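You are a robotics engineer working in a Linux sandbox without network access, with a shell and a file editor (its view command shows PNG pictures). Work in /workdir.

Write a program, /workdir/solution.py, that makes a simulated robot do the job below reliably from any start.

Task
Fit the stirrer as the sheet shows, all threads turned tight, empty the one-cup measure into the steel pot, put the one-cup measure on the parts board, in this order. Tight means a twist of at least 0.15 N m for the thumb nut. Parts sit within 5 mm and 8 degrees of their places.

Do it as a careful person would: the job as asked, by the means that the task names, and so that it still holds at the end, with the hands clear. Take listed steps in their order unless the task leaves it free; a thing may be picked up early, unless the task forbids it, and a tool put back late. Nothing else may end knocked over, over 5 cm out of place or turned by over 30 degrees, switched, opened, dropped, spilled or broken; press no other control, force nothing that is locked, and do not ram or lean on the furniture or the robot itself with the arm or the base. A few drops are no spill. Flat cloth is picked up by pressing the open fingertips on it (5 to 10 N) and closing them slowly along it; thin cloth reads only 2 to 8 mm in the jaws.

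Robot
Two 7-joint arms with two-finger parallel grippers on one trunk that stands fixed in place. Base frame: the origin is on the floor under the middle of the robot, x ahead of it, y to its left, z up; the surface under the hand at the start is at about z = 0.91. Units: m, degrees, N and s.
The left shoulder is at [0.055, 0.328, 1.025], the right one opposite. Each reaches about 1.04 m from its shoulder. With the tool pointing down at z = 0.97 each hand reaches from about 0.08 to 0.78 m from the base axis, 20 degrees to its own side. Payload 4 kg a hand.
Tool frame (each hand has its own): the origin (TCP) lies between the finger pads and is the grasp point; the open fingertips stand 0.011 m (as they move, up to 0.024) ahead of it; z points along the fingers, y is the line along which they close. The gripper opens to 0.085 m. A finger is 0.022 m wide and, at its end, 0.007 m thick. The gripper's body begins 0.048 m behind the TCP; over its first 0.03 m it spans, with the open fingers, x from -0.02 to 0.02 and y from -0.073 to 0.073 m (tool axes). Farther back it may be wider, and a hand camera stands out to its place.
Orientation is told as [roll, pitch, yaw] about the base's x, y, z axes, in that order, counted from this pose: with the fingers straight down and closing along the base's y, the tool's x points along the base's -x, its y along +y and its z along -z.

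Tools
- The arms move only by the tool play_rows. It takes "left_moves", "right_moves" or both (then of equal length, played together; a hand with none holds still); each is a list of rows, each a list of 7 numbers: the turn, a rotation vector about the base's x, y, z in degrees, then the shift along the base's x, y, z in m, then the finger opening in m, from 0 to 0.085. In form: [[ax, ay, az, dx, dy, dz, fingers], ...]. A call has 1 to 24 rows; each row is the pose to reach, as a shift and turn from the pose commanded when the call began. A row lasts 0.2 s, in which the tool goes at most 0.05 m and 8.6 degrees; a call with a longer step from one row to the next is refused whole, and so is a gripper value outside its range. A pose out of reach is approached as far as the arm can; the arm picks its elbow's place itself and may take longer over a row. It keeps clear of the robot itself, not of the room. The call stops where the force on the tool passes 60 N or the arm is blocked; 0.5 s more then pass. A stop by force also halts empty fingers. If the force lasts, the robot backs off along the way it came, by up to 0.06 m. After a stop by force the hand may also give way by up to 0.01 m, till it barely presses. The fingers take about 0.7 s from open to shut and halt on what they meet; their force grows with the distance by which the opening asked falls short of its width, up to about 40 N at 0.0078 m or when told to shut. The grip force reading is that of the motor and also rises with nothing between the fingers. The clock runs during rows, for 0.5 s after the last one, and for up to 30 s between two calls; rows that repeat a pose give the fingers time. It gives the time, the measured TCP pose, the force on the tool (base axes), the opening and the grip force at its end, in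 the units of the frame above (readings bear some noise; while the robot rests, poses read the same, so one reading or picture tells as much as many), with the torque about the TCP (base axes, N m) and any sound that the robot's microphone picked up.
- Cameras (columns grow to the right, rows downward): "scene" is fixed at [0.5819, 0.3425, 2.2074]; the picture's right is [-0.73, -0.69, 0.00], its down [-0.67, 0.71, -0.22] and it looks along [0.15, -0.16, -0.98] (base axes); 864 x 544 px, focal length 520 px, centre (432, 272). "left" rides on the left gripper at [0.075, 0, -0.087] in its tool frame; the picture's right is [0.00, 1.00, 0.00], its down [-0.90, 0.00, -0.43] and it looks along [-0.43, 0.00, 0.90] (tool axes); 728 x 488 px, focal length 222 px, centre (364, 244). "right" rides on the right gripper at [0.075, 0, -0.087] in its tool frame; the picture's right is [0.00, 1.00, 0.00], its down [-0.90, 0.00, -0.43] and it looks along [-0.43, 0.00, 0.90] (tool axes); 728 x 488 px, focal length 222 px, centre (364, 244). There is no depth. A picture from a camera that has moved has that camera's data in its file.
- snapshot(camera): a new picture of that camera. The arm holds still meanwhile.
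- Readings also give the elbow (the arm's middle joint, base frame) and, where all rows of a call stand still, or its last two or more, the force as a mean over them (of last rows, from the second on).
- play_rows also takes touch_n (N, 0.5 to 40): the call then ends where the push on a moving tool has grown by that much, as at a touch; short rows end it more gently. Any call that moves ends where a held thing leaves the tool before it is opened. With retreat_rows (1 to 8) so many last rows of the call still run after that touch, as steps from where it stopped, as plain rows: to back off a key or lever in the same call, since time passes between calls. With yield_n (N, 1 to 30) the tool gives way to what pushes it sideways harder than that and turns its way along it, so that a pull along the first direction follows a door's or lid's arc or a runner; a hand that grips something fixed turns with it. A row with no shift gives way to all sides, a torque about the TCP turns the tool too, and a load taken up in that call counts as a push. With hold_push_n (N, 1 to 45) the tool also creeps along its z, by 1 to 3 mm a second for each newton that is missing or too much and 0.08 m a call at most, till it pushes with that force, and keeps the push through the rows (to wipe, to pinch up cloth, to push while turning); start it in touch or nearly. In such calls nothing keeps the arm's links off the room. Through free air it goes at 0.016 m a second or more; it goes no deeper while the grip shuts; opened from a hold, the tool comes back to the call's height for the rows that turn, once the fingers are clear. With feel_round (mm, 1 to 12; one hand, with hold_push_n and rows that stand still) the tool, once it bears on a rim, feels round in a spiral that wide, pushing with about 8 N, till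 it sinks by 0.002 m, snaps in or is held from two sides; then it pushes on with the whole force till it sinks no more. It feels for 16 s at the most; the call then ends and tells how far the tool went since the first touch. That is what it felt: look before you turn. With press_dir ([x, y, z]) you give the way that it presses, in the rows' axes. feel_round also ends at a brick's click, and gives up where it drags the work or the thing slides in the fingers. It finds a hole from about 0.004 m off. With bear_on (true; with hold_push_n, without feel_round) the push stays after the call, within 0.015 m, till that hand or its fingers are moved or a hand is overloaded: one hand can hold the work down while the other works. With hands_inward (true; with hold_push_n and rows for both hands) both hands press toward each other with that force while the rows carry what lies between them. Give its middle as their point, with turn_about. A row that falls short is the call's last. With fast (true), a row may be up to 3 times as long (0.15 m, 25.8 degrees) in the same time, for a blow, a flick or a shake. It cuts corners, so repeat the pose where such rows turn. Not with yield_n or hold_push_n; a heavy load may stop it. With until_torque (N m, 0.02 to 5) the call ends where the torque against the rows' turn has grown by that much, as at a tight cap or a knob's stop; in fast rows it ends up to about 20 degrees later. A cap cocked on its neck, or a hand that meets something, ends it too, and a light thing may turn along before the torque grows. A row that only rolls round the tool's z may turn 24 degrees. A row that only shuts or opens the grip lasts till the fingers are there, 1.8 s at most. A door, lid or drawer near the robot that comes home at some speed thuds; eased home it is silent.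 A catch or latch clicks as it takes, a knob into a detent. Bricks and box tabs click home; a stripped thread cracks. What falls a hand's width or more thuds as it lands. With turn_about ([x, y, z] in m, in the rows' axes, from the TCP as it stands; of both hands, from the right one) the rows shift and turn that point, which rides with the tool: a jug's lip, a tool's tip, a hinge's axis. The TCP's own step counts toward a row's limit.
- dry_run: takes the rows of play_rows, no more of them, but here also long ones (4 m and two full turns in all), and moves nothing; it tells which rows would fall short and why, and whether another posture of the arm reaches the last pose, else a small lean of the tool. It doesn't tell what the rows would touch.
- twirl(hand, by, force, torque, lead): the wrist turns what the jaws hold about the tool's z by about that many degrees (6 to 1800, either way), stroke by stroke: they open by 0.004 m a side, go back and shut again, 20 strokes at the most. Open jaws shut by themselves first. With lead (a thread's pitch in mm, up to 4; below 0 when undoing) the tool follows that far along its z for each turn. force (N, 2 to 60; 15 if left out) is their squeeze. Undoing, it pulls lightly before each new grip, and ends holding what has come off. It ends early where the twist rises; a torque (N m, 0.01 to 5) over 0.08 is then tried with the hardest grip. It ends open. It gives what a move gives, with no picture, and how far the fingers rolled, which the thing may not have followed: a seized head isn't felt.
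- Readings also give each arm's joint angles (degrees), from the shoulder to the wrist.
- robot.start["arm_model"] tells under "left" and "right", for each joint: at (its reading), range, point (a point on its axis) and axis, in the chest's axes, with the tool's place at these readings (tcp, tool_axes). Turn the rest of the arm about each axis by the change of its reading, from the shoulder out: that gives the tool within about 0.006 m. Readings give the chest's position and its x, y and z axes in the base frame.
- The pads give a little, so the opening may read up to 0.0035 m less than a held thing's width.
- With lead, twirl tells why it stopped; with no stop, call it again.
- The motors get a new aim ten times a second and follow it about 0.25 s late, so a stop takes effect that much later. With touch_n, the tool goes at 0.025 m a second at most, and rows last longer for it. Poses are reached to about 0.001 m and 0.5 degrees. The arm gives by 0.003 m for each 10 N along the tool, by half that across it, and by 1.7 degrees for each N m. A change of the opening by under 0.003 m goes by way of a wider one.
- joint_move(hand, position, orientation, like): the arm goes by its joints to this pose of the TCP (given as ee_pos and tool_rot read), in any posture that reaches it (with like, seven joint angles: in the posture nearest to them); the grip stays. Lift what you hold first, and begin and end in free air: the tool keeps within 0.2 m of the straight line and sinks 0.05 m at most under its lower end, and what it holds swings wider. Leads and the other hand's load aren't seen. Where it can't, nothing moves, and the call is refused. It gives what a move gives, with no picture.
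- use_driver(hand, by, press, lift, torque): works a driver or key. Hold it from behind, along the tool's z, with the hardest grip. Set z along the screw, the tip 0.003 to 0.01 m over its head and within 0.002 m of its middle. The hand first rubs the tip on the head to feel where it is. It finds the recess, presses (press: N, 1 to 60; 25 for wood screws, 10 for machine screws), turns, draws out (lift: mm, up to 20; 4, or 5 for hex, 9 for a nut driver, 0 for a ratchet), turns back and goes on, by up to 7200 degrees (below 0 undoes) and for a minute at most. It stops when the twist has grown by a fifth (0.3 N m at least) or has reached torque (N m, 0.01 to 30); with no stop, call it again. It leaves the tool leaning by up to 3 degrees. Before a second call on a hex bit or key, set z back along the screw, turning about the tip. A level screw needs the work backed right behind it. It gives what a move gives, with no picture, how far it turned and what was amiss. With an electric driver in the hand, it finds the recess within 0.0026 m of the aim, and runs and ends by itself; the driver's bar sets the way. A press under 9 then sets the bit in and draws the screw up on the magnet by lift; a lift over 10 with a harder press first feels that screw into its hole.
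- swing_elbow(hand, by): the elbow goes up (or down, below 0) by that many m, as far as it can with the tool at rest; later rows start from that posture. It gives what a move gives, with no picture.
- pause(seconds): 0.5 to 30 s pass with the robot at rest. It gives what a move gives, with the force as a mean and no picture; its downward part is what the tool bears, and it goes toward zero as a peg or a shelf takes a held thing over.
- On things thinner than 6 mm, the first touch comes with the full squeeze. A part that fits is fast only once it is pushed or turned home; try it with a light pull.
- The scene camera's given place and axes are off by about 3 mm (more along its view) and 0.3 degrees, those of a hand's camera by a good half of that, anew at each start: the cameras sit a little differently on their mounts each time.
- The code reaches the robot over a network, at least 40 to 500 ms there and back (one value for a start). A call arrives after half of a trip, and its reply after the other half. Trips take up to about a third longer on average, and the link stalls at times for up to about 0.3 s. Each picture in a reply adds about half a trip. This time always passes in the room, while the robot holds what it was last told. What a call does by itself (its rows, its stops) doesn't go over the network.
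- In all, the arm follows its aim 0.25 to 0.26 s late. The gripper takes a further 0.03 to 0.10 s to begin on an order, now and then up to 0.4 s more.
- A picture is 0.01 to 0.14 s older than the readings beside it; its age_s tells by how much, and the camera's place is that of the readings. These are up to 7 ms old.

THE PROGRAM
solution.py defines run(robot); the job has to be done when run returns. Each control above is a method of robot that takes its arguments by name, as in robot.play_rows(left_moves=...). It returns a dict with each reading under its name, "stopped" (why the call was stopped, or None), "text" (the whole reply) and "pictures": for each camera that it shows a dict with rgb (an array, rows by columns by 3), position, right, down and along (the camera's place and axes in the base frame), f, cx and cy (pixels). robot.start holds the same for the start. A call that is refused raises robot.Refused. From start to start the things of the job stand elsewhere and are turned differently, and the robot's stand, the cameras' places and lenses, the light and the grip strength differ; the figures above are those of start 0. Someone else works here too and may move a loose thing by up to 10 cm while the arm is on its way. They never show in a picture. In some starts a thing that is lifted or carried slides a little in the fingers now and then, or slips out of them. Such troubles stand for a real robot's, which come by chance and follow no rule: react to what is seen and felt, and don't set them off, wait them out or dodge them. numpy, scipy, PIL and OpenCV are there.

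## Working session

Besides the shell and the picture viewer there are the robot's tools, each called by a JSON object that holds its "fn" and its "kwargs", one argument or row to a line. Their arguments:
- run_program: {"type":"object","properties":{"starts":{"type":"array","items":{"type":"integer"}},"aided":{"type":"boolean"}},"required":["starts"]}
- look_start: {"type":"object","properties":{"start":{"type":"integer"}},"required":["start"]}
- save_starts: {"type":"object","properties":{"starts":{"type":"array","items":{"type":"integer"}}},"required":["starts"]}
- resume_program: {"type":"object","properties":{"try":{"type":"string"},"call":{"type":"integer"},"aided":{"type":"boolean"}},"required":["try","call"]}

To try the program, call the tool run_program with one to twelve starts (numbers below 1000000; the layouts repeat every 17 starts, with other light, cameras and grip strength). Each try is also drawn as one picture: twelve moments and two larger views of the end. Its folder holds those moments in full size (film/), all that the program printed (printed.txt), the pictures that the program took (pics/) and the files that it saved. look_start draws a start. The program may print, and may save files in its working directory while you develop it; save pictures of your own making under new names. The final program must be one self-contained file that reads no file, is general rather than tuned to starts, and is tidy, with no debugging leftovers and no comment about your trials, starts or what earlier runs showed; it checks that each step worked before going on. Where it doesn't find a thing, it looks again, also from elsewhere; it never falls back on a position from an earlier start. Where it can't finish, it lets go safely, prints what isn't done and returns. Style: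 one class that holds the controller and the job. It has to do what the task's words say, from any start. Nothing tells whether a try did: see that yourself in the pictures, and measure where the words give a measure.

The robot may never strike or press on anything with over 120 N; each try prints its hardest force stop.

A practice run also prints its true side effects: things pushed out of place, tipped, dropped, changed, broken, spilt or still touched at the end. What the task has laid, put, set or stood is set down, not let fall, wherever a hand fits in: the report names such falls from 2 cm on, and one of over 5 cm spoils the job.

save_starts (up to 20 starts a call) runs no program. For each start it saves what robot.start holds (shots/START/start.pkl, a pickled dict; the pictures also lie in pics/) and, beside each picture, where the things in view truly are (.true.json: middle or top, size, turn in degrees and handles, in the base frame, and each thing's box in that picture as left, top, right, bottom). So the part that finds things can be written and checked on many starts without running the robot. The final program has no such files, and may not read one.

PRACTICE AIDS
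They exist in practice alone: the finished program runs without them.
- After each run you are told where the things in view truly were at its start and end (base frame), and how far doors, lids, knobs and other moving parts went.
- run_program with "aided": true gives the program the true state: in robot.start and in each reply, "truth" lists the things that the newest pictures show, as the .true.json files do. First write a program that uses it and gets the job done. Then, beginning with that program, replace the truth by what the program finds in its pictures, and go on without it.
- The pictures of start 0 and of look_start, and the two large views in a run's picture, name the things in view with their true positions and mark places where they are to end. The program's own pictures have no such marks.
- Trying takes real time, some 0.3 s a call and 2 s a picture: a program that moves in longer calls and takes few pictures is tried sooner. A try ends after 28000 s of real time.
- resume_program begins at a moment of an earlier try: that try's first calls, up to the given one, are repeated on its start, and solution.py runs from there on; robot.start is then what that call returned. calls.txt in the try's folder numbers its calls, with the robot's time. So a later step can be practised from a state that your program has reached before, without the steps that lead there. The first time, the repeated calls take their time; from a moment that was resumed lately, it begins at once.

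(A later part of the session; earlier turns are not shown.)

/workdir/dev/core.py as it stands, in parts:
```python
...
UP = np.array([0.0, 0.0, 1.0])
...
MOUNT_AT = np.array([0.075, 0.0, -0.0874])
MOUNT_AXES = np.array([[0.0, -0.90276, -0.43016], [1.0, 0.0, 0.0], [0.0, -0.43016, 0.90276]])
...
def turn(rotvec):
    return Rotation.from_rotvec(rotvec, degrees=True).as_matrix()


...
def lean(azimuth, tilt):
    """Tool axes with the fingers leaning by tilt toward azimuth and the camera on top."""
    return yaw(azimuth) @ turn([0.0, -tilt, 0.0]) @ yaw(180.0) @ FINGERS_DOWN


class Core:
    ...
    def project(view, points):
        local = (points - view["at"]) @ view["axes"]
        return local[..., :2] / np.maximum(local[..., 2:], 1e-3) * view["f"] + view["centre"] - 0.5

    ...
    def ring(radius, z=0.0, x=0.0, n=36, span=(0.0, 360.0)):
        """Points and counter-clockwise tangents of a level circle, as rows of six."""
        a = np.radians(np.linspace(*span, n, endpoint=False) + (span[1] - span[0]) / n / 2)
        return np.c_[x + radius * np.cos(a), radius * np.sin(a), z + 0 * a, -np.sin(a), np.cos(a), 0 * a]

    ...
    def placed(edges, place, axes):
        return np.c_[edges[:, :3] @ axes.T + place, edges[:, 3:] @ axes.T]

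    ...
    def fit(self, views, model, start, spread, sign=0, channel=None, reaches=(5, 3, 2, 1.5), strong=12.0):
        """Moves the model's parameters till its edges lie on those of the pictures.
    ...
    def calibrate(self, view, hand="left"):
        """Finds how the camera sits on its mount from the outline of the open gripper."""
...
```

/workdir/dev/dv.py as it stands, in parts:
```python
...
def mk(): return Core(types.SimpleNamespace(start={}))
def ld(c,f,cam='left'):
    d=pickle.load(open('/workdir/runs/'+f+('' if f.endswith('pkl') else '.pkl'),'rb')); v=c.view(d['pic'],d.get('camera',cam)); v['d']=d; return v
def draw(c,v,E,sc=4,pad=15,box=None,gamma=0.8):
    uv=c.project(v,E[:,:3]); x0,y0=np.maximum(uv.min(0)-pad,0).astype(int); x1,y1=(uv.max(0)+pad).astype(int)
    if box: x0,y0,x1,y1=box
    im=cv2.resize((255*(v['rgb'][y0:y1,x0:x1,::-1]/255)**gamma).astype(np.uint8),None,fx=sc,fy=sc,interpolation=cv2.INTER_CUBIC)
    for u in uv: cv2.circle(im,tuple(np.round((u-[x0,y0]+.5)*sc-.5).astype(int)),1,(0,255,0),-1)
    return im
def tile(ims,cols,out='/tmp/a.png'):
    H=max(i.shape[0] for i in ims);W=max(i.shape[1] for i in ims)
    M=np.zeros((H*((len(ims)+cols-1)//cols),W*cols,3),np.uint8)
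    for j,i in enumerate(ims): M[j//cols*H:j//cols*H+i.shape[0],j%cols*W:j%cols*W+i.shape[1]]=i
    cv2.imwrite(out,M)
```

View /tmp/a.png

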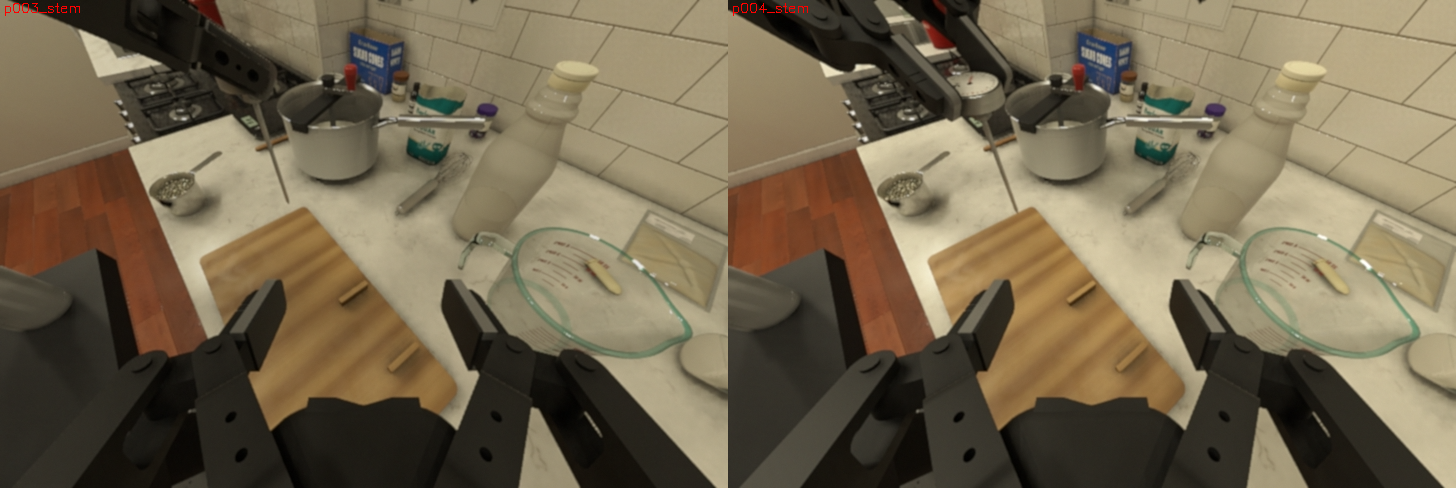

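```bash
cd /workdir; cat dev/core.py; cat dev/harness.py; cat dev/mk.sh
```

```text
import cv2
import numpy as np
from scipy.ndimage import map_coordinates
from scipy.spatial.transform import Rotation

UP = np.array([0.0, 0.0, 1.0])
FINGERS_DOWN = np.diag([-1.0, 1.0, -1.0])
OPEN = 0.085

# A hand camera in its tool frame: place, and columns right, down, along.
MOUNT_AT = np.array([0.075, 0.0, -0.0874])
MOUNT_AXES = np.array([[0.0, -0.90276, -0.43016], [1.0, 0.0, 0.0], [0.0, -0.43016, 0.90276]])
# Edges of the open gripper as its camera sees them (tool frame, mm; one half, the other is mirrored).
GRIPPER_EDGES = 1e-3 * np.array([
    [11.05, -47.88, 6.81, 11.08, -42.20, 6.70], [8.99, -40.66, 6.21, -9.02, -42.66, 10.54],
    [-11.04, -42.75, 8.31, -11.01, -42.63, -25.04], [19.38, -29.13, -49.72, 19.37, -19.97, -60.38],
    [17.40, -13.04, -53.12, 17.37, -7.29, -53.11], [16.91, -6.22, -53.03, 16.96, -1.75, -54.27],
    [13.47, -68.55, -67.46, 13.43, -71.66, -43.46], [19.60, -26.61, -70.00, 19.94, -36.78, -58.01],
    [6.21, -67.10, -32.76, 6.20, -61.87, -30.83]])


def vec(*values):
    return np.array(values, float)


def turn(rotvec):
    return Rotation.from_rotvec(rotvec, degrees=True).as_matrix()


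def turn_of(matrix):
    return Rotation.from_matrix(matrix).as_rotvec(degrees=True)


def yaw(angle):
    return turn([0.0, 0.0, angle])


def heading(angle):
    return yaw(angle)[:, 0]


def bearing(v):
    return float(np.degrees(np.arctan2(v[1], v[0])))


def wrap(angle, period=360.0):
    return (angle + period / 2) % period - period / 2


def lean(azimuth, tilt):
    """Tool axes with the fingers leaning by tilt toward azimuth and the camera on top."""
    return yaw(azimuth) @ turn([0.0, -tilt, 0.0]) @ yaw(180.0) @ FINGERS_DOWN


class Core:
    def __init__(self, robot):
        self.robot = robot
        self.now = robot.start
        self.grip = {"left": OPEN, "right": OPEN}
        self.mount = {hand: (MOUNT_AT, MOUNT_AXES) for hand in self.grip}

    # ---- arms

    def call(self, name, **args):
        reply = getattr(self.robot, name)(**args)
        if "left_ee_pos" in reply:
            self.now = reply
        return reply

    def pose(self, hand="left"):
        axes = Rotation.from_euler("xyz", self.now[hand + "_tool_rot"], degrees=True).as_matrix() @ FINGERS_DOWN
        return vec(*self.now[hand + "_ee_pos"]), axes

    def rows(self, steps, hand="left", **options):
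        rows = [[*map(float, t), *map(float, s), float(self.grip[hand])] for t, s in steps]
        return self.call("play_rows", **{hand + "_moves": rows}, **options)

    def move(self, place=None, axes=None, hand="left", step=0.035, swing=7.0, rest=0, **options):
        start, begin = self.pose(hand)
        shift = np.zeros(3) if place is None else place - start
        spin = np.zeros(3) if axes is None else turn_of(axes @ begin.T)
        n = int(np.ceil(max(np.linalg.norm(shift) / step, np.linalg.norm(spin) / swing, 1)))
        speed = np.ones(n) if n < 3 else np.r_[0.35, 0.7, np.ones(n - 2), 0.7, 0.35]
        parts, done = list(np.cumsum(speed) / speed.sum()) + [1.0] * rest, 0.0
        while parts:
            some, parts = parts[:24], parts[24:]
            reply = self.rows([(spin * (k - done), shift * (k - done)) for k in some], hand, **options)
            done = some[-1]
            if reply["stopped"]:
                break
        return reply["stopped"]

    def settle(self, place, axes, hand="left", within=0.0005, **options):
        self.move(place, axes, hand, rest=1, **options)
        for _ in range(3):
            here, now = self.pose(hand)
            if np.linalg.norm(here - place) < within and np.linalg.norm(turn_of(axes @ now.T)) < 0.4:
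                break
            self.move(place, axes, hand, rest=1)

    def fingers(self, opening, hand="left"):
        self.grip[hand] = opening
        self.rows([(np.zeros(3), np.zeros(3))], hand)
        return self.now[hand + "_gripper_width"]

    # ---- pictures

    def view(self, picture, camera):
        axes = Rotation.from_matrix(np.stack([picture["right"], picture["down"], picture["along"]], 1)).as_matrix()
        view = {"at": np.array(picture["position"], float), "axes": axes, "f": picture["f"],
                "centre": vec(picture["cx"], picture["cy"]), "rgb": np.asarray(picture["rgb"], np.float32)[..., :3]}
        view["free"] = np.ones(view["rgb"].shape[:2], np.uint8)
        if camera in self.mount:
            tool = Rotation.from_matrix(axes @ MOUNT_AXES.T).as_matrix()
            tcp = view["at"] - tool @ MOUNT_AT
            view.update(tcp=tcp, tool=tool, at=tcp + tool @ self.mount[camera][0], axes=tool @ self.mount[camera][1])
        return view

    def look(self, camera="left"):
        return self.view(self.call("snapshot", camera=camera)["pictures"][camera], camera)

    @staticmethod
    def project(view, points):
        local = (points - view["at"]) @ view["axes"]
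        return local[..., :2] / np.maximum(local[..., 2:], 1e-3) * view["f"] + view["centre"] - 0.5

    @staticmethod
    def ring(radius, z=0.0, x=0.0, n=36, span=(0.0, 360.0)):
        """Points and counter-clockwise tangents of a level circle, as rows of six."""
        a = np.radians(np.linspace(*span, n, endpoint=False) + (span[1] - span[0]) / n / 2)
        return np.c_[x + radius * np.cos(a), radius * np.sin(a), z + 0 * a, -np.sin(a), np.cos(a), 0 * a]

    @staticmethod
    def line(a, b, n=10):
        a, b = vec(*a), vec(*b)
        return np.c_[np.linspace(a, b, n), np.tile((b - a) / np.linalg.norm(b - a), (n, 1))]

    @staticmethod
    def placed(edges, place, axes):
        return np.c_[edges[:, :3] @ axes.T + place, edges[:, 3:] @ axes.T]

    def edges_near(self, view, image, edges, sign, reach):
        """For each model point, the strongest step of the image across its edge within reach pixels."""
        at = self.project(view, edges[:, :3])
        along = self.project(view, edges[:, :3] + 1e-4 * edges[:, 3:]) - at
        along /= np.linalg.norm(along, axis=1, keepdims=True) + 1e-12
        normal = np.c_[-along[:, 1], along[:, 0]]
        s = np.arange(-reach - 1.0, reach + 1.01, 0.25)
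        grid = (at[:, None] + s[:, None] * normal[:, None]).astype(np.float32)
        profile = sum(cv2.remap(image, grid + (k * along[:, None]).astype(np.float32), None, cv2.INTER_CUBIC,
                                borderMode=cv2.BORDER_REPLICATE) for k in (-1, 0, 1)) / 3
        rise = profile[:, 6:] - profile[:, :-6]
        if rise.ndim == 3:
            rise = np.linalg.norm(rise, axis=2) / np.sqrt(rise.shape[2])
        else:
            rise = np.where(np.reshape(sign, (-1, 1)) == 0, abs(rise), rise * np.reshape(sign, (-1, 1)))
        k, i = rise[:, 1:-1].argmax(1) + 1, np.arange(len(at))
        a, b, c = rise[i, k - 1], rise[i, k], rise[i, k + 1]
        offset = s[k + 3] + 0.25 * np.clip(0.5 * (a - c) / np.minimum(a - 2 * b + c, -1e-9), -1, 1)
        free = cv2.remap(view["free"], at[None].astype(np.float32), None, cv2.INTER_NEAREST)[0] > 0
        return at + offset[:, None] * normal, normal, np.where((b >= a) & (b >= c) & (b > 0), b, 0.0), free

    def fit(self, views, model, start, spread, sign=0, channel=None, reaches=(5, 3, 2, 1.5), strong=12.0):
        """Moves the model's parameters till its edges lie on those of the pictures.

        Gives the parameters and the share of the model's visible points that met an edge."""
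        start, spread = np.array(start, float), np.array(spread, float)
        images = [view["rgb"] if channel is None else channel(view["rgb"]) for view in views]
        x = np.zeros(len(start) + 1)
        for reach in reaches:
            found = [self.edges_near(view, image, model(start + x[1:] * spread, view), sign, reach)
                     for view, image in zip(views, images)]
            target, normal, strength, free = (np.concatenate(part) for part in zip(*found))
            swell = np.tile(np.broadcast_to(sign, len(found[0][0])), len(views))

            def miss(x):
                at = np.concatenate([self.project(view, model(start + x[1:] * spread, view)[:, :3]) for view in views])
                return ((at - target) * normal).sum(1) + 0.2 * x[0] * swell

            for _ in range(4):
                r = miss(x)
                slope = np.stack([miss(x + 1e-3 * e) - r for e in np.eye(len(x))], 1) / 1e-3
                weight = free * np.clip(strength / strong, 0, 1) ** 2 / (1 + (r / (0.25 * reach)) ** 2) / 0.5 ** 2
                x = x - np.linalg.solve(slope.T * weight @ slope + np.eye(len(x)), slope.T * weight @ r + x)
        met = free & (abs(miss(x)) < 0.8) & (strength > strong / 3)
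        return start + x[1:] * spread, met.sum() / max(free.sum(), 0.3 * len(free))

    @staticmethod
    def grey(rgb):
        return rgb.mean(2)

    def calibrate(self, view, hand="left"):
        """Finds how the camera sits on its mount from the outline of the open gripper."""
        half = np.concatenate([self.line(e[:3], e[3:]) for e in GRIPPER_EDGES])
        edges = np.r_[half, half * [1, -1, 1, -1, 1, -1]]
        nominal = dict(view, at=MOUNT_AT, axes=MOUNT_AXES, free=np.ones_like(view["free"]))

        def model(x, _):
            return self.placed(edges, MOUNT_AT - turn(x[3:]).T @ (MOUNT_AT + x[:3]), turn(x[3:]).T)

        x, share = self.fit([nominal], model, np.zeros(6), [0.002] * 3 + [0.15] * 3, -1, self.grey, (12, 8, 4, 2, 1.5), 25.0)
        if share > 0.6:
            self.mount[hand] = (MOUNT_AT + x[:3], turn(x[3:]) @ MOUNT_AXES)
        return x,share

import pickle, json
from scipy.spatial.transform import Rotation as _R
np.set_printoptions(precision=4,suppress=True,linewidth=200)
class Dev(Core):
    def __init__(s,robot):
        s.f=open('log.txt','w'); s.n=0; s.T={}; s.k=0
        st=robot.start
        super().__init__(robot); s.upd(st)
        for h in s.grip:
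            if st[h+'_finger_force']>5: s.grip[h]=0.0
    def upd(s,o):
        for t in o.get('truth',[]):
            s.T[t['name']+('_top' if 'top' in t else '')]=t
    def log(s,*a): print(*a,file=s.f,flush=True)
    def call(s,name,**k):
        o=super().call(name,**k); s.upd(o); s.n+=1
        h='right' if ('right_moves' in k and 'left_moves' not in k) or k.get('hand')=='right' else 'left'
        if name not in('snapshot','dry_run'):
            extra=[l for l in o['text'].split('\n') if not l.startswith(('left_','right_','chest','t:','left joints','right joints'))]
            s.log('  #%d'%s.n,name[:4],h[0],'t',o['t'],o[h+'_ee_pos'],o[h+'_tool_rot'],'F',o[h+'_ft_force'],'T',o[h+'_wrist_torque'],'w',o[h+'_gripper_width'],o[h+'_finger_force'],'q',[round(q) for q in o[h+'_joint angles']],*[e.replace("(left hand): ","").replace("the force on the tool changed by as much as was asked; the commanded pose now lies on the row's line, as far along as the tool got","TOUCH") for e in extra])
        else: s.lastpic=o
        return o
    def look(s,camera='left',name=None):
        v=super().look(camera); o=s.lastpic; s.k+=1; name='p%03d'%s.k+('_'+name if name else '')
        d={k:x for k,x in {**s.now,**o}.items() if k!='pictures'}; d['pic']=o['pictures'][camera]; d['camera']=camera; d['mount']=s.mount; d['grip']=dict(s.grip)
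        pickle.dump(d,open(name+'.pkl','wb')); s.log('  #%d'%s.n,'pic',name); return v
    def tr(s,*names):
        for n in names:
            t=s.T[n]; s.log('TRUE',n,t['centre'],t['yaw'],t['tilt'],t['foot_top_z'])
    def c(s,n,z=None):
        p=vec(*s.T[n]['centre'])
        if z is not None: p[2]=z
        return p
    def jm(s,h,p,R,like):
        return s.call('joint_move',hand=h,position=list(map(float,p)),orientation=list(map(float,_R.from_matrix(R@FINGERS_DOWN).as_euler('xyz',degrees=True))),like=list(map(float,like)))
    def down(s,d,f=4,step=0.001,**k):
        n=int(np.ceil(d/step))
        while n>0:
            m=min(n,24); o=s.rows([(np.zeros(3),-UP*step*(i+1)) for i in range(m)],touch_n=f,**k); n-=m
            if o['stopped']: return True
        return False
    def push(s,f,n=8,**k): return s.rows([(np.zeros(3),np.zeros(3))]*n,hold_push_n=f,press_dir=[0,0,-1],**k)
    def arc(s,centre,by,rate=8.0,dz=0.0,**k):
        p=s.pose()[0]; n=int(np.ceil(abs(by)/rate))
        return s.rows([(UP*by*i/n, centre+yaw(by*i/n)@(p-centre)-p+UP*dz*i/n) for i in range(1,n+1)],**k)
    def hexagon(c,af,z,n=3):
        r=af/2; e=r*np.tan(np.pi/6)*0.6
        return np.concatenate([c.placed(c.line([r,-e,z],[r,e,z],n),np.zeros(3),yaw(60*k)) for k in range(6)])
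    def crank_edges(c):
        return np.r_[c.line([-.006,-.0116,0],[.028,-.0102,0],14),c.line([.028,.0102,0],[-.006,.0116,0],14),c.hexagon(.0089,0),c.ring(.0113,.033,.046,24)]
    def goto(s,place,axes,within=0.0003,hand='left'):
        s.move(place,axes,hand,rest=1)
        for i in range(5):
            v=Core.look(s,hand); e=place-v['tcp']; r=turn_of(axes@v['tool'].T)
            s.log('   err',e*1e3,r)
            if np.linalg.norm(e[:2])<within and abs(e[2])<0.001: break
            s.rows([(r*.6,e*.7)]*2,hand)
        return v
#!/bin/bash
cat /workdir/dev/core.py /workdir/dev/harness.py /workdir/dev/$1 > /workdir/solution.py
```

```bash
cd /workdir; cat dev/dv.py dev/v.py dev/f2.py dev/f3.py; cat dev/e16.py dev/e17.py; ls runs runs/020_start0
```

```text
import pickle,glob,types,json
from core import *
np.set_printoptions(precision=4,suppress=True,linewidth=200)
def mk(): return Core(types.SimpleNamespace(start={}))
def ld(c,f,cam='left'):
    d=pickle.load(open('/workdir/runs/'+f+('' if f.endswith('pkl') else '.pkl'),'rb')); v=c.view(d['pic'],d.get('camera',cam)); v['d']=d; return v
def draw(c,v,E,sc=4,pad=15,box=None,gamma=0.8):
    uv=c.project(v,E[:,:3]); x0,y0=np.maximum(uv.min(0)-pad,0).astype(int); x1,y1=(uv.max(0)+pad).astype(int)
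    if box: x0,y0,x1,y1=box
    im=cv2.resize((255*(v['rgb'][y0:y1,x0:x1,::-1]/255)**gamma).astype(np.uint8),None,fx=sc,fy=sc,interpolation=cv2.INTER_CUBIC)
    for u in uv: cv2.circle(im,tuple(np.round((u-[x0,y0]+.5)*sc-.5).astype(int)),1,(0,255,0),-1)
    return im
def tile(ims,cols,out='/tmp/a.png'):
    H=max(i.shape[0] for i in ims);W=max(i.shape[1] for i in ims)
    M=np.zeros((H*((len(ims)+cols-1)//cols),W*cols,3),np.uint8)
    for j,i in enumerate(ims): M[j//cols*H:j//cols*H+i.shape[0],j%cols*W:j%cols*W+i.shape[1]]=i
    cv2.imwrite(out,M)
import glob,sys,pickle,numpy as np,cv2
# usage: v.py out scale cols  file[:x0,y0,x1,y1] ...
out,sc,cols=sys.argv[1],float(sys.argv[2]),int(sys.argv[3]); ims=[]
for a in sys.argv[4:]:
    f,*c=a.split(':'); f=sorted(glob.glob(f))[-1]
    im=pickle.load(open(f,'rb'))['pic']['rgb'][:,:,::-1] if f.endswith('pkl') else cv2.imread(f)
    if c:
        x0,y0,x1,y1=map(int,c[0].split(',')); im=im[y0:y1,x0:x1]
        if len(c)>1: im=im[::-1,::-1]
    im=cv2.resize(np.ascontiguousarray(im),None,fx=sc,fy=sc,interpolation=cv2.INTER_CUBIC if sc>1 else cv2.INTER_AREA)
    cv2.putText(im,f.split('/')[-1][:-4],(3,12),0,0.45,(0,0,255),1); ims.append(im)
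H=max(i.shape[0] for i in ims);W=max(i.shape[1] for i in ims)
M=np.zeros((H*((len(ims)+cols-1)//cols),W*cols,3),np.uint8)
for j,i in enumerate(ims): M[j//cols*H:j//cols*H+i.shape[0],j%cols*W:j%cols*W+i.shape[1]]=i
cv2.imwrite(out,M)
from dv import *
def vplane(c,v,p,W=.07,z0=1.04,z1=1.09,res=.0001,n=None):
    d=p-v['at']; d[2]=0; d/=np.linalg.norm(d); r=np.cross(d,UP) if n is None else n
    X,Z=np.meshgrid(np.arange(-W/2,W/2,res),np.arange(z1,z0,-res))
    uv=c.project(v,p*[1,1,0]+X[...,None]*r+Z[...,None]*UP).astype(np.float32)
    im=(255*np.clip(cv2.remap(v['rgb'][...,::-1].copy(),uv,None,cv2.INTER_CUBIC)/255,0,1)**.7).astype(np.uint8)
    for z in np.arange(z0,z1,.005):
        j=min(int(round((z1-z)/res)),len(im)-1); im[j,::8]=(0,255,255); cv2.putText(im,'%.3f'%z,(2,j-2),0,.4,(0,255,255))
    im[::8,im.shape[1]//2]=(0,255,255)
    return im
if __name__=='__main__':
  ims=[]
  for r,p in(('010',vec(.7697,.1527,0)),('011',vec(.772,.151,0))):
    c=mk(); print(c.calibrate(ld(mk(),r+'_start0/p001_cal')))
    for n in('p002_o1','p003_o2'):
        v=ld(c,r+'_start0/'+n); print(v['at']); ims.append(vplane(c,v,p,.08))
  tile(ims,2)
from dv import *
from f2 import vplane
c=mk()
c.calibrate(ld(mk(),'007_start0/p003_cal'))
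V=[ld(c,'005_start0/'+n) for n in('p006_br0','p007_br1')]
def model(x,view):
    X,Y,a,z,w,L,r,hx,hr=x
    E=np.r_[c.line([-.105,-w,z],[.105,-w,z],24),c.line([.105,w,z],[-.105,w,z],24),c.line([L,-.009,z],[L,.009,z],6),c.ring(r,z,0,16),c.ring(hr,z,hx,12)]
    return c.placed(E,vec(X,Y,0),yaw(a))
x,sh=c.fit(V,model,[.576,-.21,-93,.944,.017,.118,.0072,.08,.00275],[.003,.003,4,.0001,.001,.003,.001,.003,.001],0,c.grey,strong=15,reaches=(5,3,2,1.5,1.5)); print(x,sh)
ims=[draw(c,v,model(x,v)[40:],3,30,gamma=.6) for v in V]
v=ld(c,'018_start0/p007_hole')
x,sh=c.fit([v],model,[.772,.152,25,1.056,.017,.118,.0072,.08,.00275],[.003,.003,4,.0001,.001,.003,.001,.003,.001],0,c.grey,strong=15,reaches=(5,3,2,1.5,1.5)); print(x,sh)
ims+=[draw(c,v,model(x,v),4,30,(300,250,450,380),gamma=.6)]
V=[ld(c,'018_start0/'+n) for n in('p008_th0','p009_th1','p010_th2')]
def m2(x,view): return c.placed(c.ring(x[3],0,0,48),x[:3],np.eye(3))
x,sh=c.fit(V,m2,[.474,-.3,1.042,.018],[.003,.003,.003,.002],0,c.grey,strong=30); print(x,sh)
ims+=[draw(c,v,m2(x,v),6,12) for v in V[1:]]
ims+=[vplane(c,V[1],x[:3],.08,.95,1.06,.0002)]
tile(ims,3)
def run(robot):
    s=Dev(robot); s.mount['left']=(MOUNT_AT+[.0004,-.0002,-.0025],turn([-.02,0,.06])@MOUNT_AXES)
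    s.log(s.calibrate(s.look('right','cal'),'right'))
    t=vec(.4748,-.3016,0); R=lean(-56,50)
    s.grip['left']=.06; s.goto(t-.0086*heading(-56)+1.05*UP,R,.0007); s.look(name='g0'); s.fingers(0.0); v=s.look(name='g1'); s.tr('milk thermometer')
    s.move(s.pose()[0]+.06*UP,step=.015); s.look(name='g2'); s.tr('milk thermometer'); s.move(s.pose()[0]+.07*UP)
    st=vec(.47,-.10,1.18); s.move(st,lean(-10,50)); s.look(name='g3')
    s.move(vec(.545,-.21,1.175),turn([55,0,0])@FINGERS_DOWN,'right'); s.look('right','stem'); s.tr('milk thermometer')
    s.move(st,lean(-50,50)); s.look('right','stem'); s.look(name='g4')
    s.move(vec(.33,-.62,1.2),FINGERS_DOWN,'right')
    hole=vec(.7727,.1521,0)+.0781*heading(25.56); R=lean(-20,50)
    s.move(st+.03*UP,R); s.move(hole-.0086*heading(-20)+1.24*UP,R);  s.goto(hole-.0086*heading(-20)+1.195*UP,R,.0004); s.look(name='i0'); s.tr('milk thermometer','stirrer bridge')
    s.down(.02,2); s.look(name='i1'); s.tr('milk thermometer','stirrer bridge')
def run(robot):
    s=Dev(robot); s.mount['left']=(MOUNT_AT+[.0004,-.0002,-.0025],turn([-.02,0,.06])@MOUNT_AXES)
    s.move(s.pose()[0]+.04*UP)
    s.jm('right',vec(.42,-.64,1.18),lean(-15,45),[20,4,0,90,0,50,0])
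    s.log(s.calibrate(s.look('right','cal'),'right'))
    st=vec(.55,-.08,1.20); s.move(st,lean(-5,50)); s.look(name='g3')
    s.move(vec(.53,-.24,1.14),lean(50,60),'right'); s.look('right','stem'); s.tr('milk thermometer')
    s.move(st,lean(-70,50)); s.look('right','stem'); s.look(name='g4'); s.tr('milk thermometer')
    s.move(vec(.42,-.64,1.18),lean(-15,45),'right')
runs:
002_start0
003_start0
004_start0
004_start2
004_start3
005_start0
006_start0
007_start0
008_start0
009_start0
010_start0
011_start0
012_start0
013_start0
014_start0
015_start0
016_start0
017_start0
018_start0
019_start0
020_start0

runs/020_start0:
calls.txt
film
film.png
log.txt
p001_cal.pkl
p002_g3.pkl
p003_stem.pkl
p004_stem.pkl
p005_g4.pkl
pics
printed.txt
solution.py
```

```bash
cd /workdir; cat runs/020_start0/log.txt | cut -c1-260; python3 dev/v.py /tmp/a.png 1 2 runs/020_start0/p002_g3.pkl runs/020_start0/p003_stem.pkl runs/020_start0/p005_g4.pkl runs/020_start0/p004_stem.pkl; cat dev/e10.py dev/e14.py dev/e15.py
```

```text
  #1 play l t 544.7 [0.8335, 0.1897, 1.2273] [0.0, 50.0, 160.0] F [-0.6, -0.1, -0.2] T [0.01, 0.03, 0.01] w 0.0381 39.4 q [1, 36, -12, 43, -2, 52, 13]
  #2 join r t 554.5 [0.42, -0.64, 1.18] [-0.3, 45.0, 164.9] F [-1.0, 0.1, 2.0] T [-0.02, 0.03, 0.0] w 0.0853 0.1 q [-4, -6, 51, 102, -32, 50, 55]
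  #3 pic p001_cal
(array([-0.0002,  0.0001,  0.0011, -0.0812,  0.1835,  0.0692]), np.float64(0.903954802259887))
  #4 play l t 559.0 [0.5516, -0.0775, 1.203] [0.4, 50.1, 175.1] F [-0.2, 0.1, -0.2] T [0.02, 0.01, -0.01] w 0.0381 39.7 q [62, 20, 9, 73, 40, 57, -63]
  #5 pic p002_g3
  #6 play r t 563.5 [0.5294, -0.2395, 1.1403] [0.5, 60.2, -129.6] F [0.1, 0.1, -0.1] T [0.01, 0.01, 0.0] w 0.0853 0.1 q [19, 6, 45, 114, -72, 67, 110]
  #7 pic p003_stem
TRUE milk thermometer [0.558, -0.079, 1.133] -42.0 2 [1.07, 1.196]
  #8 play l t 567.7 [0.5489, -0.0826, 1.1987] [-0.6, 50.3, 109.7] F [-0.8, 0.7, -0.9] T [-0.05, 0.02, 0.0] w 0.0381 39.6 q [-8, 27, -54, 75, -7, 45, 39]
  #9 pic p004_stem
  #10 pic p005_g4
TRUE milk thermometer [0.552, -0.089, 1.128] -107.0 2 [1.065, 1.191]
  #11 play r t 572.9 [0.4211, -0.6415, 1.1799] [-0.1, 44.6, 165.1] F [-0.3, 0.4, -0.1] T [-0.02, 0.01, -0.03] w 0.0853 0.2 q [-4, -5, 52, 101, -32, 51, 55]
def run(robot):
    s=Dev(robot); pot=vec(.77,.15,0)
    s.calibrate(s.look(name='cal'))
    R=lean(26,40); s.move(pot+1.075*UP,R); v=s.look(name='shaft')
    x,sh=s.fit([v],lambda x,_:s.placed(s.ring(x[2],1.061),vec(x[0],x[1],0),np.eye(3)),[.769,.149,.0065],[.003,.003,.0003],0,s.grey,strong=20); s.log('shaft',x,sh); stud=vec(x[0],x[1],0)
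    s.move(pot+1.16*UP,R); R=lean(0,40); c=vec(.458,-.146,0)
    s.move(c+1.15*UP,R); s.move(c+1.0*UP-.02*heading(-40),R); s.look(name='cr0')
    E=s.crank_edges()
    c=s.c('crank arm',0); y=s.T['crank arm']['yaw']; R=lean(y+90,40)
    s.move(c+.97*UP+.01*heading(y),R); v=s.look(name='cr0')
    h=c-.023*heading(y)
    x,sh=s.fit([v],lambda x,_:s.placed(E,vec(x[0],x[1],.924),yaw(x[2])),[h[0],h[1],y],[.003,.003,4],strong=30); s.log('crank',x,sh)
    h=vec(x[0],x[1],0); y=x[2]; R=lean(y+90,40); g=h+.0455*heading(y)-.005*heading(y+90)
    s.grip['left']=0.045; s.goto(g+.962*UP,R,.0006); s.look(name='cr1'); s.fingers(0.0); v=s.look(name='cr2'); s.tr('crank arm')
    P=v['tool'].T@(h+.924*UP-v['tcp']); A=v['tool'].T@yaw(y)
    s.move(s.pose()[0]+.2*UP); R=yaw(-63)@A.T; s.move(stud+1.13*UP-R@P,R); s.look(name='cr4')
    v=s.goto(stud+1.091*UP-R@P,R,.0006); s.look(name='cr5'); s.tr('crank arm','stirring paddle')
    s.down(0.03,3); v=s.look(name='cr7'); s.log('hole',v['tcp']+v['tool']@P); s.tr('crank arm','stirring paddle')
    s.push(12); v=s.look(name='cr8'); s.log('hole',v['tcp']+v['tool']@P); s.tr('crank arm','stirring paddle')
    s.fingers(0.045); s.look(name='cr10'); s.tr('crank arm','stirring paddle')
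    s.move(s.pose()[0]+.035*UP); s.grip['left']=OPEN
    R=lean(0,40); s.move(stud+1.125*UP,R); s.look(name='stud');  s.move(stud+1.085*UP+.012*heading(116),lean(26,40)); s.look(name='stud'); s.tr('crank arm','stirring paddle')
    s.move(stud+1.16*UP,R)
    R=lean(-50,40); c=vec(.471,-.228,0)
    s.move(c+1.15*UP,R); s.move(c+.98*UP,R); v=s.look(name='n0'); c=s.c('thumb nut',0)
    x,sh=s.fit([v],lambda x,_:s.placed(s.ring(x[2],.934),vec(x[0],x[1],0),np.eye(3)),[c[0],c[1],.0127],[.003,.003,.0003],0,s.grey,strong=20); s.log('nut',x,sh); c=vec(x[0],x[1],0)
    s.grip['left']=0.045; s.goto(c+.9455*UP-.006*heading(-50),R,.0006); s.look(name='n1'); s.fingers(0.0); v=s.look(name='n2'); s.tr('thumb nut')
    s.move(s.pose()[0]+.2*UP,R); R=lean(10,40); k=stud-.006*heading(10); s.move(k+1.15*UP,R); s.goto(k+1.116*UP,R); s.look(name='n3'); s.tr('thumb nut','crank arm','stirring paddle')
def run(robot):
    s=Dev(robot); stud=vec(.771,.1505,0); s.mount['left']=(MOUNT_AT+[.0004,-.0002,-.0025],turn([-.02,0,.06])@MOUNT_AXES)
    def st(n):
        v=s.look(name=n); s.log('tcp',v['tcp']); s.tr('thumb nut','crank arm','stirring paddle')
    def path(poses,**k):
        p,R=s.pose()
        return s.call('play_rows',left_moves=[[*map(float,turn_of(A@R.T)),*map(float,q-p),float(w)] for q,A,w in poses],**k)
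    z=1.1032; a0,a1=15,-60
    P=lambda a,z:(stud-.006*heading(a)+z*UP,lean(a,40))
    for i in range(60):
        A=np.linspace(a0,a1,10); z-=.001*73/360; p,R=s.pose()
        o=path([(p,R,0)]*2+[(p+P(b,z)[0]-P(a0,z)[0],yaw(b-a0)@R,0) for b in A[1:]]+[(p+P(a1,z)[0]-P(a0,z)[0],yaw(a1-a0)@R,.036)]+[(*P(b,z),.036) for b in np.linspace(a1,a0,11)[1:]],until_torque=.2,hold_push_n=12,press_dir=[0,0,-1])
        if i%5==0 or o['stopped']: st('n')
        if o['stopped'] or abs(s.T['stirring paddle']['yaw']+58)>25: break
def run(robot):
    s=Dev(robot); stud=vec(.771,.150,0); s.mount['left']=(MOUNT_AT+[.0004,-.0002,-.0025],turn([-.02,0,.06])@MOUNT_AXES)
    def st(n):
        v=s.look(name=n); s.log('tcp',v['tcp']); s.tr('thumb nut','crank arm','stirring paddle')
    s.rows([(np.zeros(3),-UP*.008*k) for k in(1,2,2)])
    s.arc(stud,-24,1.0,until_torque=.3); st('t1')
    s.fingers(.04); s.move(s.pose()[0]+.05*UP); st('t2')
    y=s.T['crank arm']['yaw']; R=lean(y+80,42); g=stud+.045*heading(y)-.005*heading(y+80)
    s.grip['left']=.045; s.move(g+1.15*UP,R); s.goto(g+1.108*UP,R,.001); st('k0'); s.fingers(0.0); st('k1')
    s.arc(stud,10,2); st('k2'); s.fingers(.045); s.move(s.pose()[0]+.05*UP); s.fingers(OPEN); st('k3')
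    hole=stud+.08*heading(26); R=lean(-20,50); s.move(hole+1.14*UP+.01*heading(-20),R); s.look(name='hole')
    s.move(hole+1.18*UP,R)
    t=vec(.474,-.3,0); R=lean(-56,50); s.move(t+1.15*UP-.1*heading(-56),R); s.move(t+1.04*UP-.08*heading(-56),R); s.look(name='th0')
    s.move(t+1.01*UP-.05*heading(-56),R); s.look(name='th1'); s.move(t+1.07*UP-.05*heading(-56),R); s.move(t+1.07*UP,R); s.look(name='th2'); s.tr('milk thermometer')
```

View /tmp/a.png

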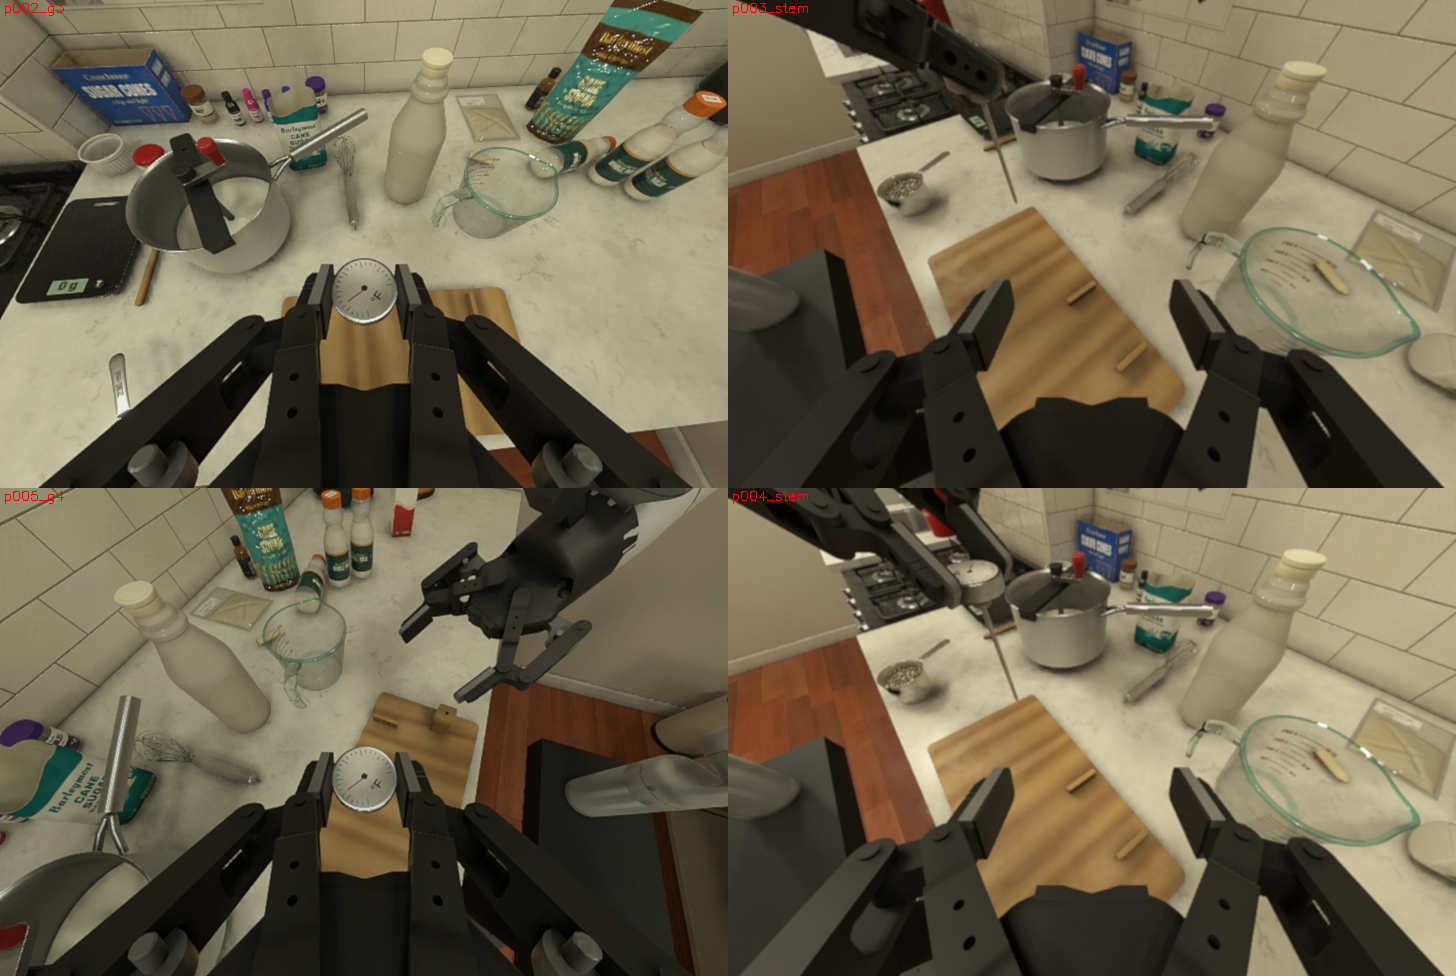

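```bash
cd /workdir/dev; cat > f4.py <<'E'
from dv import *
c=mk()
c.mount['left']=(MOUNT_AT+[.0004,-.0002,-.0025],turn([-.02,0,.06])@MOUNT_AXES)
c.calibrate(ld(mk(),'020_start0/p001_cal'),'right')
L=[ld(c,'020_start0/'+n) for n in('p002_g3','p005_g4')]
Rv=[ld(c,'020_start0/'+n) for n in('p003_stem','p004_stem')]
R0=lean(0,50)
ims=[]
for l in L:
    A=l['tool']@R0.T
    def m(x,view): return c.placed(c.ring(.0179,0,0,48),l['tcp']+A@x,A)
    x,sh=c.fit([l],m,[.0086,0,-.008],[.002,.001,.003],0,c.grey,strong=30); print(x,sh,l['tcp'])
    ims.append(draw(c,l,m(x,l),4,12))
hub=x
# ridge
for l,r in zip(L,Rv):
    A=l['tool']@R0.T; top=l['tcp']+A@hub
    d=top-r['at']; side=np.cross(d,UP); side/=np.linalg.norm(side)
    Z=np.arange(0,-.135,-.0005); X=np.arange(-.012,.012,.0002)
    P=top+Z[:,None,None]*A[:,2]+X[None,:,None]*side
    im=cv2.remap(r['rgb'],c.project(r,P).astype(np.float32),None,cv2.INTER_CUBIC)
    ims.append(cv2.resize(np.clip(im[...,::-1],0,255).astype(np.uint8),None,fx=2,fy=2))
    g=im.mean(2); k=14
    ridge=np.minimum(g[:,:-2*k],g[:,2*k:])-g[:,k:-k]
    ridge=np.clip(ridge,0,25)
    best=[]
    rows=np.arange(50,230); t=Z[rows]/-.124
    for a in np.arange(-.004,.004,.0001):
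        for b in np.arange(-.009,.009,.0001):
            best.append((map_coordinates(ridge,[rows,(a+(b-a)*t+.012)/.0002-k],order=1).mean(),a,b))
    print(max(best),A.T@side,np.linalg.norm(d))
tile(ims,4)
E
python3 f4.py
```

```text
[ 0.0081  0.0001 -0.0057] 0.8958333333333334 [ 0.5516 -0.0778  1.2029]
[ 0.0082 -0.0001 -0.0074] 0.875 [ 0.5487 -0.0837  1.1985]
(np.float32(17.676374), np.float64(-0.0039000000000000003), np.float64(-0.0029000000000000362)) [ 0.9816 -0.191  -0.0018] 0.2039185663048951
(np.float32(20.453896), np.float64(-0.0025000000000000027), np.float64(-0.0020000000000000417)) [ 0.5743  0.8186 -0.0073] 0.19116412684052456
```

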